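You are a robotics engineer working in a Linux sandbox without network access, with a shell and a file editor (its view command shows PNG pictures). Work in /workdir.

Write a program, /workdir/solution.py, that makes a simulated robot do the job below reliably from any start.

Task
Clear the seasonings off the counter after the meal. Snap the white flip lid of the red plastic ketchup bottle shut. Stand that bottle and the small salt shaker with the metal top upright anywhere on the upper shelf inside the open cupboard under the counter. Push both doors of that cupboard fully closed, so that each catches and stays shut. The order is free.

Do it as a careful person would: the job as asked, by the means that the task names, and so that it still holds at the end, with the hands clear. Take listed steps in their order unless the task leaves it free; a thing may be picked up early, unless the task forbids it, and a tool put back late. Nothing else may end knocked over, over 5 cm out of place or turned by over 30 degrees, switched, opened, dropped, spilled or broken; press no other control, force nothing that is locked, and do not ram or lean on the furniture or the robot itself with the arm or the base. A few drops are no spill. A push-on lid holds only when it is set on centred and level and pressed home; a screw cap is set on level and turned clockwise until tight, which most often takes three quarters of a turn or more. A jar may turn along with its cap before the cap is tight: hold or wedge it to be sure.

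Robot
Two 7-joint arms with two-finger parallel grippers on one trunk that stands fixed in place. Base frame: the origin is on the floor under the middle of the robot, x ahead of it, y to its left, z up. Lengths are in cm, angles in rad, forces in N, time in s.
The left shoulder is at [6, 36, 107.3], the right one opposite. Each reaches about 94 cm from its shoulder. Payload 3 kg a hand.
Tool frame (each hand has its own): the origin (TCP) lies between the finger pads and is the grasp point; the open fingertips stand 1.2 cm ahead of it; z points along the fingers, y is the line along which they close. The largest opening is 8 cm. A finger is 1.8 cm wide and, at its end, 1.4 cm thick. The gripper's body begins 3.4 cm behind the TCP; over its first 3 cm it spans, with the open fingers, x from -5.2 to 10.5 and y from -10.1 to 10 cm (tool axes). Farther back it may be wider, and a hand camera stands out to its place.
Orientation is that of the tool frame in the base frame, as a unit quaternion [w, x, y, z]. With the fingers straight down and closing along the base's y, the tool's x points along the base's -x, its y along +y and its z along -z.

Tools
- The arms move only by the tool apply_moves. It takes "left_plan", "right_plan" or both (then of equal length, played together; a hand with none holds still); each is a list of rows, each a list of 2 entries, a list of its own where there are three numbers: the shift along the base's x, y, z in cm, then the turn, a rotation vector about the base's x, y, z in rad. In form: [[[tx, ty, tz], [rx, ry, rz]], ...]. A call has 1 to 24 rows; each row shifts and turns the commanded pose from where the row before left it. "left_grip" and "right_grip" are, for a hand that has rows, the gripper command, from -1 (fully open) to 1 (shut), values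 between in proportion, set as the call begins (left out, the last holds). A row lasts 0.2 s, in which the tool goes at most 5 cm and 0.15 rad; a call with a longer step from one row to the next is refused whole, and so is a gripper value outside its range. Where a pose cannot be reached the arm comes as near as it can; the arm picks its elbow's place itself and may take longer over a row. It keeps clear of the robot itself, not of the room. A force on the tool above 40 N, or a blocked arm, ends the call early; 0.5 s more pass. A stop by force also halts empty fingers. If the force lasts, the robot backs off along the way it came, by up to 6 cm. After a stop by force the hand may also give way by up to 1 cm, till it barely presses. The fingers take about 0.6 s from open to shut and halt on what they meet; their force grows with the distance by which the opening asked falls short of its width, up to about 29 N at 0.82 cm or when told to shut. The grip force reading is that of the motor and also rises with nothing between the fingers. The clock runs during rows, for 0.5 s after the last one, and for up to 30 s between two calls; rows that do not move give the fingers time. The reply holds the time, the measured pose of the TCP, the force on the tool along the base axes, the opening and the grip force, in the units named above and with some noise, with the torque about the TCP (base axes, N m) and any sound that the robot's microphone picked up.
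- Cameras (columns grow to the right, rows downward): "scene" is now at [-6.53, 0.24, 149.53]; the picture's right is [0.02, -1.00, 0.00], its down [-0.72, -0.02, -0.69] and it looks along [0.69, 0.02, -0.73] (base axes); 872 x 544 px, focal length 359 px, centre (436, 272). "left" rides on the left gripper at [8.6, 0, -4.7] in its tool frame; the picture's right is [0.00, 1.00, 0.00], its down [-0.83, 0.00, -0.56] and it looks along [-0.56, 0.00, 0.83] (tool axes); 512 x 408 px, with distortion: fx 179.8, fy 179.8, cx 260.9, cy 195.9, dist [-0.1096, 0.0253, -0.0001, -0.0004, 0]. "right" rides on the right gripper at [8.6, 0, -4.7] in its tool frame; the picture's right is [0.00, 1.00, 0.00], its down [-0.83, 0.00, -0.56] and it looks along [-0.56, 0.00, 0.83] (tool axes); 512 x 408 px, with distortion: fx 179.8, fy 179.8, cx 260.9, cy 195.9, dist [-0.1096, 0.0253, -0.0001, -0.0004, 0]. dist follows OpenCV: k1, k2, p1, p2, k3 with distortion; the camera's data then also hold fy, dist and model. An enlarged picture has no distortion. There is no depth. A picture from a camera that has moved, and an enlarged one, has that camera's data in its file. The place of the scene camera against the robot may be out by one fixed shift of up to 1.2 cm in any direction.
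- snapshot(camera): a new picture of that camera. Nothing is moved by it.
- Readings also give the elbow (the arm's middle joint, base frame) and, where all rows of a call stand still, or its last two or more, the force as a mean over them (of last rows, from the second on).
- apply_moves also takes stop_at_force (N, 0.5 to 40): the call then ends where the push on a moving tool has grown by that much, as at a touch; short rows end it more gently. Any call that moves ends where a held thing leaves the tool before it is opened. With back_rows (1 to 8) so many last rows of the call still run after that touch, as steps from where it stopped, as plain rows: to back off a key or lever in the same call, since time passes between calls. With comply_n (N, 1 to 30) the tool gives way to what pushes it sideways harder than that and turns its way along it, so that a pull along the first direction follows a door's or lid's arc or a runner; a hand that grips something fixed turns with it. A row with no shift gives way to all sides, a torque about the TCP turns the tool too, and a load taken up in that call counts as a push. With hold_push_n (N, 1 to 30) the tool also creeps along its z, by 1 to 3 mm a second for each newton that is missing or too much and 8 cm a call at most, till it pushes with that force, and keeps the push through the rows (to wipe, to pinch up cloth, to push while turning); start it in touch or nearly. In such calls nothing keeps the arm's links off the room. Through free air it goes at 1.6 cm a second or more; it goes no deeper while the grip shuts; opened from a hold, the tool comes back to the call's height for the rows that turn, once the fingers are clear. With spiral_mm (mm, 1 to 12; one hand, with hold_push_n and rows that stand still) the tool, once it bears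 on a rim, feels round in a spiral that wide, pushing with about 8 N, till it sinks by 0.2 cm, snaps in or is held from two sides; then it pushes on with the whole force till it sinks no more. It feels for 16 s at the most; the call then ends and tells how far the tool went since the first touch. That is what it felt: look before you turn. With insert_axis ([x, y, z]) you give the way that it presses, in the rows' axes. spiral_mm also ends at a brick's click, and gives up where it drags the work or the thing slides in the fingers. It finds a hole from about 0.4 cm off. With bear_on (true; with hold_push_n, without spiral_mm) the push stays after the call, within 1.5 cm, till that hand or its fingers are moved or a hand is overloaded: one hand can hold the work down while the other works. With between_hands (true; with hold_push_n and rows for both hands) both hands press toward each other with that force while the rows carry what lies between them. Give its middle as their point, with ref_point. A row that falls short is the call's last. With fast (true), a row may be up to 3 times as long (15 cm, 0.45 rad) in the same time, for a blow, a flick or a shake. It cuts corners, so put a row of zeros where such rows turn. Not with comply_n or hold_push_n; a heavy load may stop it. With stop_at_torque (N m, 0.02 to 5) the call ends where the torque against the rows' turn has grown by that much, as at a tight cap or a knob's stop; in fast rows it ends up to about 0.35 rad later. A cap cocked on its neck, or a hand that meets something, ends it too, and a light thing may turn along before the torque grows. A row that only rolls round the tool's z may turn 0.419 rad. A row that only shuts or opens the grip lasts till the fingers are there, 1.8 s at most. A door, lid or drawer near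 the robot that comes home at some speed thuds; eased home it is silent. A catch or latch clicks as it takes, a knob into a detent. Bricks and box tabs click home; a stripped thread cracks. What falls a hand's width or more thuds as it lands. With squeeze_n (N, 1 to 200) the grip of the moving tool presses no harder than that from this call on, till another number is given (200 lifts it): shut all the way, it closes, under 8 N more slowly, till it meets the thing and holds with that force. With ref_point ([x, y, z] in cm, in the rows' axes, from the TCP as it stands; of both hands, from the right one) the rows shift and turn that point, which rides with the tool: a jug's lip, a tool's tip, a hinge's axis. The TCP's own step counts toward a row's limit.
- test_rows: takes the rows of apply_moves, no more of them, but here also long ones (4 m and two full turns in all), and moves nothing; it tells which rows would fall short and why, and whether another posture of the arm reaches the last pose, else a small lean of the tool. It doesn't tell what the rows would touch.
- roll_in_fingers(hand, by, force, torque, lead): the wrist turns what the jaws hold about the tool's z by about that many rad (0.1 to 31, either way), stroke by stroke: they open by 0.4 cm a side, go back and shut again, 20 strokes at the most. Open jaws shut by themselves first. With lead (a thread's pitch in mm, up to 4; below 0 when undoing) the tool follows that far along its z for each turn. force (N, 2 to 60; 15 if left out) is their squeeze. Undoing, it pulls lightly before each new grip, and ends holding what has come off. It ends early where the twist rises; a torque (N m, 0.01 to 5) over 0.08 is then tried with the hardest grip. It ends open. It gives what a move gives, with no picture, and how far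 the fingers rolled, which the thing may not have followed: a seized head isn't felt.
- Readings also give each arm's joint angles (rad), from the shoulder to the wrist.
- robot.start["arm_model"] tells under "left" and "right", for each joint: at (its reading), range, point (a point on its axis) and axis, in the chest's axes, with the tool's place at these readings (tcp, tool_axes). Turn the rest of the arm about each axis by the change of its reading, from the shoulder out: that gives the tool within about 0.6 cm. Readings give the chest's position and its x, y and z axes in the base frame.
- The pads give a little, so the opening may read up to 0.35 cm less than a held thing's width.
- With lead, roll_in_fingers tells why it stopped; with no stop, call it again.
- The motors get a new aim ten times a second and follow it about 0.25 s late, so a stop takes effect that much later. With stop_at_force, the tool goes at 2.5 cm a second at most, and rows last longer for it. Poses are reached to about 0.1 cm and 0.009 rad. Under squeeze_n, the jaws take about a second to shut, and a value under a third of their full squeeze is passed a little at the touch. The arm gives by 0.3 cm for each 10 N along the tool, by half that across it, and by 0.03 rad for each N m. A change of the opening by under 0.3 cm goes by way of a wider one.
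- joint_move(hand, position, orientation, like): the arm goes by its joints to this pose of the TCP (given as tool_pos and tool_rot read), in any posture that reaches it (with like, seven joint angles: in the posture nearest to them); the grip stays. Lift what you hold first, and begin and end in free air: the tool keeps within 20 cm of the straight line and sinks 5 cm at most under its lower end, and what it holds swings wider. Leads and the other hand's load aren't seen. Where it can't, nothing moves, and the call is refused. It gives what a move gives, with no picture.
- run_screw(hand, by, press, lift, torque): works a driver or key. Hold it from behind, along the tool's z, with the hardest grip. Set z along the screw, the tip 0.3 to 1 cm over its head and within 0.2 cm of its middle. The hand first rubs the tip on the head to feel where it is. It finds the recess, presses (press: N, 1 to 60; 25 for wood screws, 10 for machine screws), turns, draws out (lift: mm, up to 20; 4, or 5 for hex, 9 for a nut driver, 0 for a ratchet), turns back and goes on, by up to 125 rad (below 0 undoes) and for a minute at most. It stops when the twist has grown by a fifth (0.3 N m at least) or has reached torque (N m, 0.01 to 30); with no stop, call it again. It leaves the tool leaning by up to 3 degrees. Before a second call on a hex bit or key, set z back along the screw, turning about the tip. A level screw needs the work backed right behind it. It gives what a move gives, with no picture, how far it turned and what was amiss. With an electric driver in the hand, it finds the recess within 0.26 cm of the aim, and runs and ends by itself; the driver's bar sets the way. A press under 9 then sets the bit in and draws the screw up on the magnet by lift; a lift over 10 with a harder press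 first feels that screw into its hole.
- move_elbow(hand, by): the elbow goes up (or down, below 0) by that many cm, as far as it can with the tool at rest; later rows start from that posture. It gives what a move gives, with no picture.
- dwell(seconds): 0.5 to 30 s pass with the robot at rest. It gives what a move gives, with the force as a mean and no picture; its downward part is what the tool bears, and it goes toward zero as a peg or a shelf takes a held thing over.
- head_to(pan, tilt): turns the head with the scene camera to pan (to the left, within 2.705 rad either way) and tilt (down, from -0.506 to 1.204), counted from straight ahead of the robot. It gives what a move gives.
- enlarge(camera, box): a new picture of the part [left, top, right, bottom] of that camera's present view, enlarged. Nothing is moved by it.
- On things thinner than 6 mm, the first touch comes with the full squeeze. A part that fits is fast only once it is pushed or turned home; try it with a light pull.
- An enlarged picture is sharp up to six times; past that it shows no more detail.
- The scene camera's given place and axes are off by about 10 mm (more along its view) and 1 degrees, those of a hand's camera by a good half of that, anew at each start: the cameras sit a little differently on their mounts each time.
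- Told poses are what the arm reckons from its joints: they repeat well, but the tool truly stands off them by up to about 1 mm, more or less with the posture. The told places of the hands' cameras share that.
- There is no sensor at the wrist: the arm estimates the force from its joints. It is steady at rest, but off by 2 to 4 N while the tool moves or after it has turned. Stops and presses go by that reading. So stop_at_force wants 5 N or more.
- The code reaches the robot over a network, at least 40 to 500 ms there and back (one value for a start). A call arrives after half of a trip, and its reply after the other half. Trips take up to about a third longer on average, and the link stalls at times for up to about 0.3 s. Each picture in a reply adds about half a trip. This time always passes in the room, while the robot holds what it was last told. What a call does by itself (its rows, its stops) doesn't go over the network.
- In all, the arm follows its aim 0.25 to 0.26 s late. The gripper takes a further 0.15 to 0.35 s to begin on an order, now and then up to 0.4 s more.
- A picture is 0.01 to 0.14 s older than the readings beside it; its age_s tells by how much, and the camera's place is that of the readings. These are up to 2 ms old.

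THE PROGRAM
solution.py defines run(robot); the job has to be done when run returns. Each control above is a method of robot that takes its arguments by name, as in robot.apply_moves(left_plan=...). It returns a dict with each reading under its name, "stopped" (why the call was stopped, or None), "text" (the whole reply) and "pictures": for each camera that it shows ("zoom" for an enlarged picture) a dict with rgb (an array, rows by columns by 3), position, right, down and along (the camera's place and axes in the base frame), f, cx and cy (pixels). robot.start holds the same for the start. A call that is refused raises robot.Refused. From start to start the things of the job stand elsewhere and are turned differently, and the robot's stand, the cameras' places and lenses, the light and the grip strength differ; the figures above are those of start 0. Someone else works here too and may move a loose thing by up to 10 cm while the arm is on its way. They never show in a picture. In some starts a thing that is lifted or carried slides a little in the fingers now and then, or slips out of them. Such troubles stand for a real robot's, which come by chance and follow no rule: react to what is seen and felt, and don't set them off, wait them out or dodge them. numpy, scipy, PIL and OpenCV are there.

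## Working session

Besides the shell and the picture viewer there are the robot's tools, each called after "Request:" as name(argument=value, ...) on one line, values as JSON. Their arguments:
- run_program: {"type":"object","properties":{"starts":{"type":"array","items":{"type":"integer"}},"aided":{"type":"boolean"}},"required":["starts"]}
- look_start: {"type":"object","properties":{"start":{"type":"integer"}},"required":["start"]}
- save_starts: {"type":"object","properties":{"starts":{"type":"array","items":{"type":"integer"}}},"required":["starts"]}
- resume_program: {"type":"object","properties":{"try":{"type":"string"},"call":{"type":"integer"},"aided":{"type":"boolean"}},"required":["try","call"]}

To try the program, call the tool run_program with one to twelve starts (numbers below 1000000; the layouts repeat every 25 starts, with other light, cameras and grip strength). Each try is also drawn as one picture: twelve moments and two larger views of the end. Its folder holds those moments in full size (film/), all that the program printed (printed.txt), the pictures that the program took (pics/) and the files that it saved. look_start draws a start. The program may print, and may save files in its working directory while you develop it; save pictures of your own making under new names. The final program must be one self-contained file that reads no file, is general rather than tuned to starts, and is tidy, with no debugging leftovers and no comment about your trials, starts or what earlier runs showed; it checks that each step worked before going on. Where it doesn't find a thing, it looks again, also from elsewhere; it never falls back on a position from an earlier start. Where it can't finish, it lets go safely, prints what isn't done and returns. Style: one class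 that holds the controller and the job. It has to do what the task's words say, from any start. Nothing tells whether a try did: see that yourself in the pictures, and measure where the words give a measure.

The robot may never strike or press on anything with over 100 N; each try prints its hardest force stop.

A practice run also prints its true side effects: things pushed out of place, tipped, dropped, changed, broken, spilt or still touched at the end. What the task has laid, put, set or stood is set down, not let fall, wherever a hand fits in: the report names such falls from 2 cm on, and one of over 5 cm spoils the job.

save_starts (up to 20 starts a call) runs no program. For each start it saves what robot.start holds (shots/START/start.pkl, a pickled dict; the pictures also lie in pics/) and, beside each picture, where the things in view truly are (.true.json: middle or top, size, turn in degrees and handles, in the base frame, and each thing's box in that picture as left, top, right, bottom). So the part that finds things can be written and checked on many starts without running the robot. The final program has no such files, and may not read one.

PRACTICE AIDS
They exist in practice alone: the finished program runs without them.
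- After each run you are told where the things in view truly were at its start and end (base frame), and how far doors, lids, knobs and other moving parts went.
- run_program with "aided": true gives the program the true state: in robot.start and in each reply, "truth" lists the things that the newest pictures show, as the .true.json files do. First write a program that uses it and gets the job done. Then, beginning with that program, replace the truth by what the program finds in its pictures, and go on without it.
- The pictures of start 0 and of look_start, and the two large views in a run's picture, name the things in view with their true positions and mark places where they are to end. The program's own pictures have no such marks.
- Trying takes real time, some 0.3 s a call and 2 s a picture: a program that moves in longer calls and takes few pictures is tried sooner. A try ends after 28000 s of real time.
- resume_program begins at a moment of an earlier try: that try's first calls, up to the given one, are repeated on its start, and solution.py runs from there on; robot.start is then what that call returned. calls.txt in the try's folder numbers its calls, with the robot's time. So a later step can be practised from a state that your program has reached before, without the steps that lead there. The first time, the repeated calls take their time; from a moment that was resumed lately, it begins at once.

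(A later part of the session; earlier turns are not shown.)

```bash
cd /workdir; ls; ls src dev runs; cat src/00_head.py src/10_arm.py
```

```text
dev
pics
runs
shots
solution.py
src
start0
dev:
__pycache__
cam.py
col.py
exp.py
kin.py
kin0.py
m0.png
m12.png
m18.png
m6.png
mont.py
mont2.py
o.png
surveyK.pkl
t1.py
t2.py
t3.py
t4.py
t5.py
t6.py
tab.py
truth.py

runs:
003_start14
004_start20
005_start10
006_start23
007_start23

src:
00_head.py
10_arm.py
import math

import cv2
import numpy as np
from scipy import ndimage
from scipy.optimize import least_squares
from scipy.spatial.transform import Rotation

# ------------------------------------------------------------------ the robot
HANDS = ("left", "right")
SHOULDER = {"left": np.array([6.0, 36.0, 107.3]), "right": np.array([6.0, -36.0, 107.3])}
MIRROR = {"left": np.array([-1.0, 1, -1, 1, -1, 1, -1]), "right": np.ones(7)}
LOW = np.array([-2.862, -1.727, -2.862, 0.105, -2.862, -0.575, -3.647])
HIGH = np.array([2.862, 1.727, 2.862, 3.036, 2.862, 3.124, 2.076])
LINKS = np.array([[0, 0, 0], [0, 0, 0], [0, 0, 31.6], [8.25, 0, 0], [-8.25, 0, 38.4], [0, 0, 0],
                  [-8.8, 0, 10.7], [0, 0, 10.0]])
STRAIGHT = math.atan2(8.25, 31.6) + math.atan2(8.25, 38.4)      # elbow angle of the stretched arm
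LIMIT_GAP, ELBOW_GAP = 0.08, 0.16                               # kept from the stops and from STRAIGHT
CAMERA_AT = np.array([8.6, 0.0, -4.7])
CAMERA_AXES = np.array([[0, 1, 0], [-0.828, 0, -0.5607], [-0.5607, 0, 0.828]]).T
UP = np.array([0.0, 0.0, 1.0])

# Balls that cover the right arm (the left is its mirror image): link, x, y, z, radius.
ARM_BALLS = np.array([
    (0, 0, -3, 0, 6.6), (0, 0, -7.5, 0, 5.8), (0, 0, -1, -9, 6.2), (0, 0, 0, -16, 6.5), (0, 0, 0, -26, 9),
    (1, 0, 3, 0, 6.6), (1, 0, 7.5, 0, 5.8), (1, 0, 3, 7, 6.2), (1, 0, 0.5, 13, 6), (1, 0, 0, 19, 6),
    (2, 1, 0.5, -8, 6), (2, 4.5, 2.5, -3.5, 6), (2, 8.25, 3, 0, 5.9), (2, 8.25, 6, 0, 5.4),
    (3, 0, -3, 0, 5.9), (3, 0, -6, 0, 5.4), (3, -4.5, -2.5, 4.5, 6), (3, -8.25, 0, 10, 6),
    (4, 0, 0, -23.5, 5.9), (4, 0, 2, -19, 5.2), (4, 0, 5.5, -15, 4.2), (4, 0, 7.7, -10.5, 3.8),
    (4, 0, 8.3, -5.5, 4.2), (4, 0, 8, 0, 5.1), (4, 0, 3.5, 0, 5.1),
    (5, 0, -0.5, 0, 5.1), (5, -4.4, 0, -1, 5), (5, -8.8, 0, -3.8, 4.9), (5, -8.8, 0, 1.5, 4.8),
    (6, 0, 0, -3.9, 5)])
TRUNK_END, FOREARM, WRIST = 10, 18, 23                          # where these parts begin in ARM_BALLS
# Balls that cover the gripper's body and camera, in the tool frame: x, y, z, radius.
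HAND_BALLS = np.array([(0, y, z, 2.2) for y in (-8.1, -4.9, -1.6, 1.6, 4.9, 8.1) for z in (-5.4, -8.6)]
                      + [(-4, 0, -5.4, 1.9), (-4, 0, -7.3, 1.9), (9.1, 0, -6.5, 2), (5.5, 0, -7.9, 1.3),
                         (0, 7.2, -12.3, 2.5), (0, -7.2, -12.3, 2.5)])


def finger_balls(gap):
    return np.array([(0, side * (gap / 2 + y), z, r) for side in (-1, 1)
                     for y, z, r in ((0.7, 0.25, 1.0), (1.4, -2.0, 1.25))])


def turn(angle, i, j):
    """Rotation matrices that turn axis i toward axis j."""
    angle = np.asarray(angle, float)
    m = np.zeros(angle.shape + (3, 3))
    m[..., 3 - i - j, 3 - i - j] = 1
    m[..., i, i] = m[..., j, j] = np.cos(angle)
    m[..., j, i] = np.sin(angle)
    m[..., i, j] = -m[..., j, i]
    return m


def rot_y(angle):
    return turn(angle, 2, 0)


def rot_z(angle):
    return turn(angle, 0, 1)


def unit(v):
    return v / np.linalg.norm(v, axis=-1, keepdims=True)


def wrap(angle):
    return (angle + np.pi) % (2 * np.pi) - np.pi


def heading(angle):
    return np.stack([np.cos(angle), np.sin(angle), np.zeros_like(angle)], -1)


def bearing(v):
    return np.arctan2(v[..., 1], v[..., 0])


def grid(*axes):
    """All combinations of the given values, one flat array for each."""
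    return [a.ravel() for a in np.meshgrid(*axes, indexing="ij")]


def tool_axes(azimuth, pitch, roll):
    """Fingers toward azimuth and down by pitch; roll 0 has the camera below, pi above."""
    return rot_z(azimuth) @ rot_y(np.pi / 2 + pitch) @ rot_z(roll)


def link_frames(hand, q):
    """Origins and axes of the seven links and the tool, for rows of joint angles."""
    q = np.atleast_2d(q) * MIRROR[hand]
    origin, axes = np.tile(SHOULDER[hand], (len(q), 1)), np.tile(np.eye(3), (len(q), 1, 1))
    origins, frames = [], []
    for j, link in enumerate(LINKS):
        origin = origin + axes @ link
        if j < 7:
            axes = axes @ (rot_y(q[:, j]) if j % 2 else rot_z(q[:, j]))
        origins.append(origin)
        frames.append(axes)
    return np.stack(origins, 1), np.stack(frames, 1)


def tool_poses(hand, q):
    origins, frames = link_frames(hand, q)
    return origins[:, 7], frames[:, 7]


def within_limits(q):
    inside = np.all((q >= LOW + LIMIT_GAP) & (q <= HIGH - LIMIT_GAP), -1)
    return inside & (q[..., 3] >= STRAIGHT + ELBOW_GAP)


def postures(hand, pos, axes, samples=32):
    """Joint angles that reach the tool poses, and the index of the pose that each one reaches."""
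    pose = np.repeat(np.arange(len(pos)), samples)
    q7 = np.tile(np.linspace(LOW[6] + 0.15, HIGH[6] - 0.15, samples), len(pos)) * MIRROR[hand][6]
    link6 = axes[pose] @ rot_z(-q7)
    back = SHOULDER[hand] - (pos[pose] - 20.7 * link6[:, :, 2] + 8.8 * link6[:, :, 0])
    upper, lower = np.linalg.norm(LINKS[2] + LINKS[3]), np.linalg.norm(LINKS[4])
    bend = ((back ** 2).sum(1) - upper ** 2 - lower ** 2) / (2 * upper * lower)
    near = np.abs(bend) < 1
    pose, q7, link6, back = pose[near], q7[near], link6[near], back[near]
    q4 = np.arccos(bend[near]) + STRAIGHT
    in4 = -LINKS[4] - rot_y(-q4) @ (LINKS[2] + LINKS[3])
    in6 = np.einsum("nji,nj->ni", link6, back)
    sine = -in6[:, 1] / in4[:, 0]
    first = np.arcsin(np.clip(sine, -1, 1))
    middle, found, reached = (LOW + HIGH) / 2, [], []
    for q5 in (first, np.pi - first):
        q6 = np.arctan2(in4[:, 0] * np.cos(q5), in4[:, 2]) - np.arctan2(in6[:, 0], in6[:, 2])
        link3 = link6 @ rot_y(-q6) @ rot_z(-q5) @ rot_y(-q4)
        for s in (1, -1):
            q1 = np.arctan2(s * link3[:, 1, 2], s * link3[:, 0, 2])
            q2 = s * np.arccos(np.clip(link3[:, 2, 2], -1, 1))
            q3 = np.arctan2(s * link3[:, 2, 1], -s * link3[:, 2, 0])
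            q = wrap(np.stack([q1, q2, q3, q4, q5, q6, q7], 1) * MIRROR[hand] - middle) + middle
            good = (np.abs(sine) < 1) & within_limits(q) & (np.abs(q[:, 2]) < 2.2)
            found.append(q[good])
            reached.append(pose[good])
    return np.vstack(found), np.concatenate(reached)


def jacobian(hand, origins, frames):
    axis = np.stack([frames[:, j, :, 1 if j % 2 else 2] for j in range(7)], 1) * MIRROR[hand][:, None]
    return np.concatenate([np.cross(axis, origins[:, 7:] - origins[:, :7]), axis], 2).transpose(0, 2, 1)


def converge(hand, q, pos, axes):
    """The joint angles nearest to the rows of q that reach the poses, and which of them do."""
    weight = np.array([1, 1, 1, 30, 30, 30.0])
    for _ in range(6):
        origins, frames = link_frames(hand, q)
        twist = Rotation.from_matrix(axes @ frames[:, 7].transpose(0, 2, 1)).as_rotvec()
        error = np.hstack([pos - origins[:, 7], twist]) * weight
        if np.abs(error).max() < 0.01:
            break
        jac = jacobian(hand, origins, frames) * weight[:, None]
        step = jac.transpose(0, 2, 1) @ np.linalg.solve(jac @ jac.transpose(0, 2, 1) + 0.05 * np.eye(6),
                                                        error[..., None])
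        q = q + np.clip(step[..., 0], -0.25, 0.25)
    return q, (np.abs(error).max(1) < 0.1) & within_limits(q)


def upright(hand, q, up):
    """The posture near q in which the tool-frame direction up points upward."""
    for _ in range(8):
        origins, frames = link_frames(hand, q)
        now = frames[0, 7] @ up
        if now[2] > 0.9999:
            break
        jac = np.cross(jacobian(hand, origins, frames)[0, 3:].T, now).T
        q = q + np.clip(jac.T @ np.linalg.solve(jac @ jac.T + 1e-3 * np.eye(3), UP - now), -0.4, 0.4)
    return q


def arm_balls(hand, q, tool_balls):
    """Centres (postures by balls by 3) and radii of the balls of the arm and of those on its tool."""
    origins, frames = link_frames(hand, q)
    link = ARM_BALLS[:, 0].astype(int)
    local = ARM_BALLS[:, 1:4] * [1, MIRROR[hand][0], 1]
    arm = origins[:, link] + np.einsum("nbij,bj->nbi", frames[:, link], local)
    tool = origins[:, 7:] + tool_balls[:, :3] @ frames[:, 7].transpose(0, 2, 1)
    return np.concatenate([arm, tool], 1).astype(np.float32), np.r_[ARM_BALLS[:, 4], tool_balls[:, 3]]


def block(frame, xs, ys, zs, pad=0.0):
    """An obstacle (centre, half sizes, yaw, padding) from its spans in a frame (x, y, yaw)."""
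    centre = rot_z(frame[2]) @ [np.mean(xs), np.mean(ys), np.mean(zs)] + [frame[0], frame[1], 0]
    return [*centre, np.ptp(xs) / 2, np.ptp(ys) / 2, np.ptp(zs) / 2, frame[2], pad]


OWN_BLOCKS = [block((0, 0, 0), *spans) for spans in (
    ((-20, 17), (-48.3, 48.3), (70, 74)), ((-8, 8), (-8, 8), (0, 70)),
    ((-18, -12), (-3, 3), (74, 145)), ((-22, -3), (-9, 9), (142, 162)))]


def distance_to(blocks, centres, radii):
    """The least distance, FAR at most, between the blocks and each row of balls."""
    least = np.full(len(centres), FAR, np.float32)
    if not len(centres) or not len(blocks):
        return least
    blocks, radii = np.asarray(blocks, np.float32), np.asarray(radii, np.float32)

    def gaps(b, points):
        x, y = points[..., 0] - b[..., 0], points[..., 1] - b[..., 1]
        cos, sin = np.cos(b[..., 6]), np.sin(b[..., 6])
        u, v = np.abs(cos * x + sin * y) - b[..., 3], np.abs(cos * y - sin * x) - b[..., 4]
        w = np.abs(points[..., 2] - b[..., 2]) - b[..., 5]
        outside = np.sqrt(np.maximum(u, 0) ** 2 + np.maximum(v, 0) ** 2 + np.maximum(w, 0) ** 2)
        return outside + np.minimum(np.maximum(np.maximum(u, v), w), 0) - b[..., 7]

    for start in range(0, len(centres), 256):
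        part = centres[start:start + 256]
        middle = (part.max(0) + part.min(0)) / 2
        spread = np.linalg.norm(part - middle, axis=2).max(0) + radii
        near, ball = np.nonzero(gaps(blocks[:, None], middle) - spread < FAR)
        if len(near):
            least[start:start + 256] = np.minimum((gaps(blocks[near], part[:, ball]) - radii[ball]).min(1), FAR)
    return least


def self_distance(centres, radii):
    """The least distance of the wrist and tool from the same arm's lower links and forearm."""
    def between(a, b):
        apart = np.linalg.norm(centres[:, a, None] - centres[:, None, b], axis=3)
        return (apart - radii[a, None] - radii[None, b]).min((1, 2))

    tool = slice(len(ARM_BALLS), None)
    return np.minimum(between(slice(WRIST, None), slice(0, TRUNK_END)), between(tool, slice(FOREARM, WRIST)) + 2)


def clearance(hand, q, blocks, tool_balls):
    """How far the arm stays from the blocks and from itself in each posture."""
    q = np.atleast_2d(q)
    result = np.zeros(len(q))
    for start in range(0, len(q), 1024):
        centres, radii = arm_balls(hand, q[start:start + 1024], tool_balls)
        result[start:start + 1024] = np.minimum(distance_to(blocks, centres[:, 5:], radii[5:]),
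                                                self_distance(centres, radii))
    return result


def tool_clearance(pos, axes, blocks, tool_balls):
    """How far the balls on the tool stay from the blocks in each pose."""
    centres = pos[:, None] + tool_balls[:, :3] @ axes.transpose(0, 2, 1)
    return distance_to(blocks, centres.astype(np.float32), tool_balls[:, 3])


def find_route(hand, start, goal, blocks, tool_balls, rng, up=None, margin=3.5, effort=700):
    """Postures from start to goal between which the joints may run straight (RRT-Connect), or None.

    With up, that tool-frame direction is kept pointing upward."""
    ends = np.array([start, goal])
    at_ends = clearance(hand, ends, blocks, tool_balls) - 0.2

    def passable(a, b):
        q = np.linspace(a, b, int(np.abs(b - a) @ SWING / 2.5) + 2)
        away = np.linalg.norm(q[:, None] - ends, axis=2)
        needed = np.minimum(margin, (at_ends + 6 * np.maximum(away - 0.15, 0)).min(1))
        if up is not None:
            lean = np.arccos(np.clip(tool_poses(hand, q)[1][:, 2] @ up, -1, 1))
            if lean.max() > 0.12 + lean[[0, -1]].max():
                return False
        return bool(np.all(clearance(hand, q, blocks, tool_balls) >= needed))

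    def grow(tree, target):
        nodes, parents = tree
        i = int(np.argmin(((np.array(nodes) - target) ** 2).sum(1)))
        for _ in range(12):
            left = np.linalg.norm(target - nodes[i])
            q = target if left < 0.4 else nodes[i] + (target - nodes[i]) * 0.4 / left
            if up is not None and left >= 0.4:
                q = upright(hand, q, up)
            if np.linalg.norm(target - q) > left - 0.05 and q is not target:
                break
            if not (q is target or within_limits(q)) or not passable(nodes[i], q):
                break
            nodes.append(q)
            parents.append(i)
            i = len(nodes) - 1
            if q is target:
                return i, True
        return i, False

    def trace(tree, i):
        return [] if i < 0 else trace(tree, tree[1][i]) + [tree[0][i]]

    if passable(start, goal):
        return [start, goal]
    trees = ([start], [-1]), ([goal], [-1])
    for n in range(effort):
        mine, other = trees[n % 2], trees[1 - n % 2]
        centre = mine[0][rng.integers(len(mine[0]))] if n % 4 < 2 else start + rng.random() * (goal - start)
        target = np.clip(centre + rng.normal(0, 0.25 + 0.6 * rng.random(), 7), LOW + 0.15, HIGH - 0.15)
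        i, _ = grow(mine, target if up is None else np.clip(upright(hand, target, up), LOW + 0.15, HIGH - 0.15))
        j, joined = grow(other, mine[0][i])
        if joined:
            route = trace(mine, i) + trace(other, j)[-2::-1]
            route = route[::-1] if n % 2 else route
            break
    else:
        return None
    for _ in range(40):                                         # cut corners
        i, j = np.sort(rng.integers(len(route) - 1, size=2))
        a, b = (route[k] + rng.random() * (route[k + 1] - route[k]) for k in (i, j))
        if i < j and passable(a, b):
            route = route[:i + 1] + [a, b] + route[j + 1:]
    kept = [0]
    while kept[-1] < len(route) - 1:
        i = kept[-1]
        kept.append(next(j for j in range(len(route) - 1, i, -1) if j == i + 1 or passable(route[i], route[j])))
    return [route[i] for i in kept]


FAR = 8.0                                                       # distances beyond this are all the same
SWING = np.array([75, 75, 45, 55, 25, 28, 11.0])                # cm that the hand may go per rad of each joint
```

```bash
cd /workdir; cat dev/exp.py dev/truth.py dev/cam.py dev/mont2.py; cat solution.py
```

```text
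import sys,pickle,time
exec(open('/workdir/src/00_head.py').read()+open('/workdir/src/10_arm.py').read())
sys.path.insert(0,'/workdir/dev')
from truth import kframe,things
np.set_printoptions(precision=2,suppress=True,linewidth=200)
def quat(R): return np.roll(Rotation.from_matrix(R).as_quat(),1).tolist()
class X:
    watch=('ketch',)
    def __init__(s,robot,start):
        s.r=robot;s.now=robot.start;s.T=things(start%25);o,th=kframe(s.T);s.K=(o[0],o[1],th);s.doors={1:np.radians(20),-1:np.pi/2};s.rng=np.random.default_rng(0);s.gap=8;s.out=[]
        s.b=np.r_[s.T['tomato ketchup bottle']['centre'][:2],91.4];s.by=np.radians(s.T['tomato ketchup bottle']['yaw']);s.s=np.r_[s.T['salt shaker']['centre'][:2],91.4]
    def W(s,p): return np.array(p)@rot_z(s.K[2]).T+[s.K[0],s.K[1],0]
    def q(s,h): return np.array(s.now[h+'_joint angles'])
    def blocks(s,h,skip=()):
        B=[block(s.K,*b) for b in [((-4.1,80),(-200,100),(88.1,91.4)),((2,12),(-45,45),(85.5,88.1)),((3.5,80),(-45,45),(0,52.3)),((1.9,80),(43.7,100),(0,88)),((1.9,80),(-200,-43.7),(0,88)),((-4.5,2),(-200,-50),(0,88)),((55,80),(-200,100),(91,200))]]+OWN_BLOCKS
        for d,a in s.doors.items():
            if d in skip: continue
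            f=(*s.W([0,d*45.55,0])[:2],s.K[2]-d*a);B+=[block(f,(0,1.9),(0,-d*45.4),(15,87.3)),block(f,(-4.6,0),(-d*41.3,-d*43.9),(68,82.5))]
        if 'b' not in skip: B+=[block((*s.b[:2],s.by),(-4,4),(-2.5,2.5),s.b[2]+np.array([0,15])),block((*s.b[:2],s.by),(-2,2),(-2,3.5),s.b[2]+np.array([15,24]))]
        if 's' not in skip: B+=[block((*s.s[:2],0),(0,0),(0,0),s.s[2]+np.array([0,7]),2.1)]
        o='left' if h=='right' else 'right';c,r=arm_balls(o,s.q(o),HAND_BALLS)
        return B+[[*a,0,0,0,0,b+2] for a,b in zip(c[0],r)]
    def balls(s): return np.vstack([HAND_BALLS,finger_balls(s.gap)])
    def say(s,n,h):
        r=s.now;print(n,'t',r['clock'],r['stopped'],'p',r[h+'_tool_pos'],'F',r[h+'_force'],'gap',r[h+'_finger_gap'],r[h+'_finger_force'],[(k,v) for k,v in r.items() if not k.startswith(('left','right','chest','clock','text','stopped','pictures','truth','head'))],[(t['name'][-9:],t.get('now',t['centre']),t.get('tilt','')) for t in r.get('truth',[]) if any(k in t['name'] for k in s.watch)] if isinstance(r.get('truth'),list) else '')
    def jm(s,h,q):
        p,R=tool_poses(h,q);s.now=s.r.joint_move(hand=h,position=p[0].tolist(),orientation=quat(R[0]),like=q.tolist())
        if s.now['stopped']: s.say('STOP',h)
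    def go(s,h,p,R,skip=(),up=None,key=None):
        B=s.blocks(h,skip);Q,_=postures(h,p[None],R[None],120)
        c=clearance(h,Q,B,s.balls());k=np.argmin(-np.minimum(c,4)+.5*np.linalg.norm(Q-s.q(h),axis=1) if key is None else key(Q,c));t=time.time()
        route=find_route(h,s.q(h),Q[k],B,s.balls(),s.rng,up);print('route',c[k],len(route),time.time()-t)
        for a,b in zip(route,route[1:]):
            n=int(np.abs(b-a).max()/1.0)+1
            for q in np.linspace(a,b,n+1)[1:]: s.jm(h,q)
    def mv(s,h,d,n=1,rot=(0,0,0),**k):
        s.now=s.r.apply_moves(**{h+'_plan':[[(np.array(d)/n).tolist(),(np.array(rot)/n).tolist()]]*n},**k)
    def rows(s,h,P,**k):
        s.now=s.r.apply_moves(**{h+'_plan':[[d.tolist(),[0,0,0]] for d in np.diff(P,axis=0)]},**k)
    def grip(s,h,g,**k):
        s.mv(h,[0,0,0],**{h+'_grip':g},**k);s.gap=s.now[h+'_finger_gap']
    def pos(s,h): return np.array(s.now[h+'_tool_pos'])
    def shot(s,name,cam,box=None):
        r=s.r.snapshot(camera=cam) if box is None else s.r.enlarge(camera=cam,box=box)
        p=dict(list(r['pictures'].values())[0]);p['state']={k:v for k,v in s.now.items() if k!='pictures'};s.out.append((name,p));pickle.dump(s.out,open('survey.pkl','wb'))
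        if 0: print('   truth',name,[(t['name'][-9:],t.get('now',t['centre']),t.get('tilt',''),t.get('yaw','')) for t in r['truth'] if any(k in t['name'] for k in s.watch)])
    def zoom(s,name,p,size=40):
        c=s.r.start['pictures']['scene'];d=p-c['position'];z=d@c['along'];u=c['cx']+c['f']*(d@c['right'])/z;v=c['cy']+c['f']*(d@c['down'])/z;w=c['f']*size/z/2
        s.shot(name,'scene',[int(max(u-w,0)),int(max(v-w*.62,0)),int(min(u+w,872)),int(min(v+w*.62,544))])
import json,pickle,numpy as np
def things(i):
    T={}
    for c in ('scene','left','right'):
        for t in json.load(open(f'/workdir/shots/{i}/pics/000_{c}.true.json'))['things']: T.setdefault(t['name'],t)
    return T
def kframe(T):
    a=np.array(T['left cupboard door']['pivot'][:2]); b=np.array(T['right cupboard door']['pivot'][:2])
    o=(a+b)/2; y=(a-b)/np.linalg.norm(a-b); x=np.array([y[1],-y[0]])
    return o,np.arctan2(x[1],x[0])
def toK(p,o,th):
    c,s=np.cos(th),np.sin(th); d=np.array(p[:2])-o
    return np.array([c*d[0]+s*d[1],-s*d[0]+c*d[1]])
if __name__=='__main__':
  np.set_printoptions(precision=1,suppress=True,floatmode='fixed')
  for i in range(25):
    T=things(i); o,th=kframe(T); s=pickle.load(open(f'/workdir/shots/{i}/start.pkl','rb'))
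    B=T['tomato ketchup bottle'];S=T['salt shaker']
    d=lambda p,sh: np.linalg.norm(np.array(p[:2])-sh)
    print(f"{i:2d} yaw {np.degrees(th):5.0f} base",toK([0,0],o,th),'shL',toK([6,36],o,th),'shR',toK([6,-36],o,th),'B',toK(B['centre'],o,th),f"{(B['yaw']-np.degrees(th)+180)%360-180:5.0f}",'S',toK(S['centre'],o,th),'dB %.0f %.0f dS %.0f %.0f'%(d(B['centre'],[6,36]),d(B['centre'],[6,-36]),d(S['centre'],[6,36]),d(S['centre'],[6,-36])),'cam',toK(s['pictures']['scene']['position'],o,th),round(s['pictures']['scene']['position'][2]))
import numpy as np,cv2
from scipy.spatial.transform import Rotation as Rot
from scipy.optimize import least_squares
def camR(p):
    R=np.stack([p['right'],p['down'],p['along']],1).astype(float);u,_,v=np.linalg.svd(R);return u@v
def fix(p,x):
    R=camR(p);q=dict(p);q['position']=np.array(p['position'])+R@x[:3];R=R@Rot.from_rotvec(x[3:]).as_matrix()
    q['right'],q['down'],q['along']=R.T;return q
def proj(p,X):
    c=(np.atleast_2d(X)-p['position'])@camR(p);z=np.maximum(c[:,2],1e-3);u=c[:,:2]/z[:,None]
    if 'dist' in p:
        r2=np.minimum((u**2).sum(1),6);k=p['dist'];u=u*(1+k[0]*r2+k[1]*r2**2)[:,None]
    return u*p['f']+[p['cx'],p['cy']]
def norm(p,uv):
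    d=(np.atleast_2d(uv).astype(float)-[p['cx'],p['cy']])/p['f'];u=d.copy()
    if 'dist' in p:
        k=p['dist']
        for _ in range(25):
            r2=(u**2).sum(1);u=d/(1+k[0]*r2+k[1]*r2**2)[:,None]
    return np.c_[u,np.ones(len(u))]
def rays(p,uv):
    d=norm(p,uv)@camR(p).T;return d/np.linalg.norm(d,axis=1)[:,None]
def onz(p,uv,z):
    d=rays(p,uv);return p['position']+d*((z-p['position'][2])/d[:,2])[:,None]
def tri(obs):
    A=np.zeros((3,3));b=np.zeros(3)
    for p,uv in obs:
        d=rays(p,uv)[0];M=np.eye(3)-np.outer(d,d);A+=M;b+=M@p['position']
    X=np.linalg.solve(A,b);return X,[np.round(proj(p,X)[0]-uv,1) for p,uv in obs]
def handmask(p):
    h,w=p['rgb'].shape[:2];v,u=np.mgrid[0:h,0:w];n=norm(p,np.c_[u.ravel(),v.ravel()]);x=abs(n[:,0]);y=n[:,1]
    return ~((y>0.85)|((y>0.25)&(x>0.35)&(x<0.65+(y-.25)*1.6))).reshape(h,w)
def match(pics):
    s=cv2.SIFT_create(1500,contrastThreshold=0.015);F=[]
    for p in pics:
        k,d=s.detectAndCompute(cv2.cvtColor(p['rgb'],cv2.COLOR_RGB2GRAY),handmask(p).astype(np.uint8))
        F.append((norm(p,[a.pt for a in k])if len(k) else None,d))
    bf=cv2.BFMatcher();M=[]
    for i in range(len(pics)):
        for j in range(i):
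            if np.linalg.norm(pics[i]['position']-pics[j]['position'])<3 or F[i][0] is None or F[j][0] is None or len(F[j][0])<2: continue
            for m,n in bf.knnMatch(F[i][1],F[j][1],k=2):
                if m.distance<.7*n.distance: M.append((i,j,*F[i][0][m.queryIdx],*F[j][0][m.trainIdx]))
    return np.array(M)
def calib(pics,M):
    I,J=M[:,0].astype(int),M[:,1].astype(int);R=np.array([camR(p) for p in pics]);C=np.array([p['position'] for p in pics]);f=np.array([p['f'] for p in pics])
    a=M[:,2:5]/np.linalg.norm(M[:,2:5],axis=1)[:,None];b=M[:,5:8]/np.linalg.norm(M[:,5:8],axis=1)[:,None];sg=np.hypot(.4/f[I],.4/f[J])+5e-4
    def res(x):
        RR=R@Rot.from_rotvec(x[3:]).as_matrix();CC=C+R@x[:3];da=np.einsum('nij,nj->ni',RR[I],a);db=np.einsum('nij,nj->ni',RR[J],b);t=CC[I]-CC[J]
        n=np.cross(t,da);m=np.cross(t,db);return (n*db).sum(1)/np.sqrt((n**2).sum(1)+(m**2).sum(1))/sg
    x=np.zeros(6)
    for sc in (8,3,1):
        ok=abs(res(x))<4*sc
        r=least_squares(lambda x:np.r_[res(x)[ok],x[:3]/.5,x[3:]/.01],x,loss='soft_l1',f_scale=sc,x_scale=[1,1,1,.02,.02,.02]);x=r.x
    print('matches',ok.sum(),len(ok),'rms',res(x)[ok].std(),'x',x.round(4),'sd',np.sqrt(np.diag(np.linalg.inv(r.jac.T@r.jac))).round(4))
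    return x
def ortho(p,x0,y0,w,h,res,z):
    v,u=np.mgrid[0:h,0:w];X=np.c_[x0+u.ravel()*res,y0+v.ravel()*res,np.full(u.size,z)]
    uv=proj(p,X).astype(np.float32).reshape(h,w,2);c=(X-p['position'])@camR(p)
    g=cv2.cvtColor(p['rgb'],cv2.COLOR_RGB2GRAY).astype(np.float32)
    im=cv2.remap(g,uv,None,cv2.INTER_CUBIC);m=cv2.remap(handmask(p).astype(np.uint8),uv,None,cv2.INTER_NEAREST)
    return im,(m>0)&(c[:,2]>1).reshape(h,w)
def plane_matches(pics,x0,y0,w,h,z=91.4,res=.1,half=20,rng=25):
    W,H=int(w/res),int(h/res);O=[]
    for p in pics:
        im,m=ortho(p,x0,y0,W,H,res,z);hp=cv2.GaussianBlur(im,(0,0),1)-cv2.GaussianBlur(im,(0,0),4);hp=np.clip(hp,-8,8)
        O.append((hp,cv2.erode(m.astype(np.uint8),np.ones((2*half+9,)*2))))
    M=[]
    for i in range(len(pics)):
        for j in range(i):
            if np.linalg.norm(pics[i]['position']-pics[j]['position'])<1: continue
            for v in range(half+rng,H-half-rng,2*half):
                for u in range(half+rng,W-half-rng,2*half):
                    if not(O[i][1][v,u] and O[j][1][v,u]):continue
                    s=cv2.matchTemplate(O[j][0][v-half-rng:v+half+rng+1,u-half-rng:u+half+rng+1],O[i][0][v-half:v+half+1,u-half:u+half+1],cv2.TM_CCOEFF_NORMED)
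                    _,mx,_,(a,b)=cv2.minMaxLoc(s)
                    if mx<.45 or min(a,b)<1 or max(a,b)>=2*rng: continue
                    t=s.copy();t[max(b-4,0):b+5,max(a-4,0):a+5]=0
                    if t.max()>.75*mx: continue
                    da=.5*(s[b,a-1]-s[b,a+1])/(s[b,a-1]-2*mx+s[b,a+1]);db=.5*(s[b-1,a]-s[b+1,a])/(s[b-1,a]-2*mx+s[b+1,a])
                    A=np.array([x0+u*res,y0+v*res,z]);B=A+np.array([a+da-rng,b+db-rng,0])*res
                    M.append((i,j,*((A-pics[i]['position'])@camR(pics[i])),*((B-pics[j]['position'])@camR(pics[j]))))
    return np.array(M)
def plane_calib(pics,M,z=91.4):
    I,J=M[:,0].astype(int),M[:,1].astype(int);R=np.array([camR(p) for p in pics]);C=np.array([p['position'] for p in pics])
    def res(x):
        RR=R@Rot.from_rotvec(x[3:]).as_matrix();CC=C+R@x[:3];o=[]
        for K,d in((I,M[:,2:5]),(J,M[:,5:8])):
            d=np.einsum('nij,nj->ni',RR[K],d);o.append(CC[K,:2]+d[:,:2]*((z-CC[K,2])/d[:,2])[:,None])
        return (o[0]-o[1]).ravel()/.1
    r=least_squares(lambda x:np.r_[res(x),x[:3]/.5,x[3:]/.01],np.zeros(6),loss='soft_l1',x_scale=[1,1,1,.02,.02,.02])
    r=least_squares(lambda x:np.r_[res(x),x[:3]/.5,x[3:]/.01],r.x,loss='cauchy',x_scale=[1,1,1,.02,.02,.02]);x=r.x
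    print('matches',len(M),'med',np.median(abs(res(x)))*.1,'x',x.round(4),'sd',np.sqrt(np.diag(np.linalg.inv(r.jac.T@r.jac))).round(4))
    return x
import cv2,numpy as np,pickle,sys
def mont(ims,path,cols=3,names=None,scale=1):
    h=max(i.shape[0] for i in ims);w=max(i.shape[1] for i in ims);rows=-(-len(ims)//cols)
    M=np.zeros((rows*h,cols*w,3),np.uint8)
    for k,im in enumerate(ims):
        im=np.ascontiguousarray(im if im.ndim==3 else np.dstack([im]*3)).copy()
        if names: cv2.putText(im,str(names[k]),(5,20),0,.7,(255,255,0),2)
        M[k//cols*h:k//cols*h+im.shape[0],k%cols*w:k%cols*w+im.shape[1]]=im
    if scale!=1: M=cv2.resize(M,None,fx=scale,fy=scale,interpolation=cv2.INTER_AREA if scale<1 else cv2.INTER_CUBIC)
    cv2.imwrite(path,M[:,:,::-1])
if __name__=='__main__':
    d=dict(pickle.load(open(sys.argv[1],'rb')));n=sys.argv[3:]
    mont([d[k]['rgb'] for k in n],'/workdir/dev/o.png',int(sys.argv[2]),n)
exec(open('/workdir/dev/exp.py').read())
def run(robot):
    x=X(robot,23);h='right'
    x.grip(h,1)
    b=x.b;back=heading(np.array(x.by+np.pi/2));az=bearing(b-SHOULDER[h]);R=tool_axes(az,np.radians(40),0.)
    piv=b+back*2+[0,0,19.7]
    def tcp(a,off=0,rho=2.6):
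        a=np.radians(a);u=-back*np.cos(a)+UP*np.sin(a);n=back*np.sin(a)+UP*np.cos(a)
        corners=np.array([[sx*.9,sy*1.4,1.2] for sx in(-1,1) for sy in (-1,1)])@R.T;d=corners@n;w=np.exp(-(d-d.min())/.3);c=w@corners/w.sum()
        return piv+u*rho+n*(0.95+off)-c+n*(c@n-d.min())
    x.go(h,tcp(100,2.5)+[0,0,4],R)
    x.mv(h,tcp(100,1.)-x.pos(h),3);x.say('down',h);x.zoom('l0',piv,20)
    for k,a in enumerate([100,95,90,80,70,55,40,25,12]):
        x.mv(h,tcp(a)-x.pos(h),2);x.say(f'push {a}',h)
    x.zoom('l1',piv,20)
    x.mv(h,[0,0,-2],10,stop_at_force=15);x.say('press',h);x.zoom('l6',piv,20)
    x.mv(h,[0,0,4],2);x.say('up',h);x.zoom('l7',piv,20)
    x.grip(h,-1)
    R=tool_axes(az,np.radians(25),0.);g=b+[0,0,18.6]
    x.go(h,g-8*R[:,2],R);x.say('pre',h);x.shot('pre',h)
    x.mv(h,g-x.pos(h),4);x.say('at',h)
    x.grip(h,1);x.say('grip',h);x.zoom('g',piv,30)
    x.mv(h,[0,0,4],4);x.say('lift',h);x.now=robot.dwell(seconds=1);x.say('dwell',h);x.shot('held',h);x.zoom('lift',piv,40)
    x.mv(h,[-15,-5,0],8);x.say('carry',h);x.zoom('carry',x.pos(h),40)
    x.mv(h,[0,0,-5],20,stop_at_force=6);x.say('set',h);x.now=robot.dwell(seconds=1);x.say('dwell',h)
    x.grip(h,-1);x.mv(h,-8*R[:,2],4);x.say('back',h);x.shot('after',h)
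```

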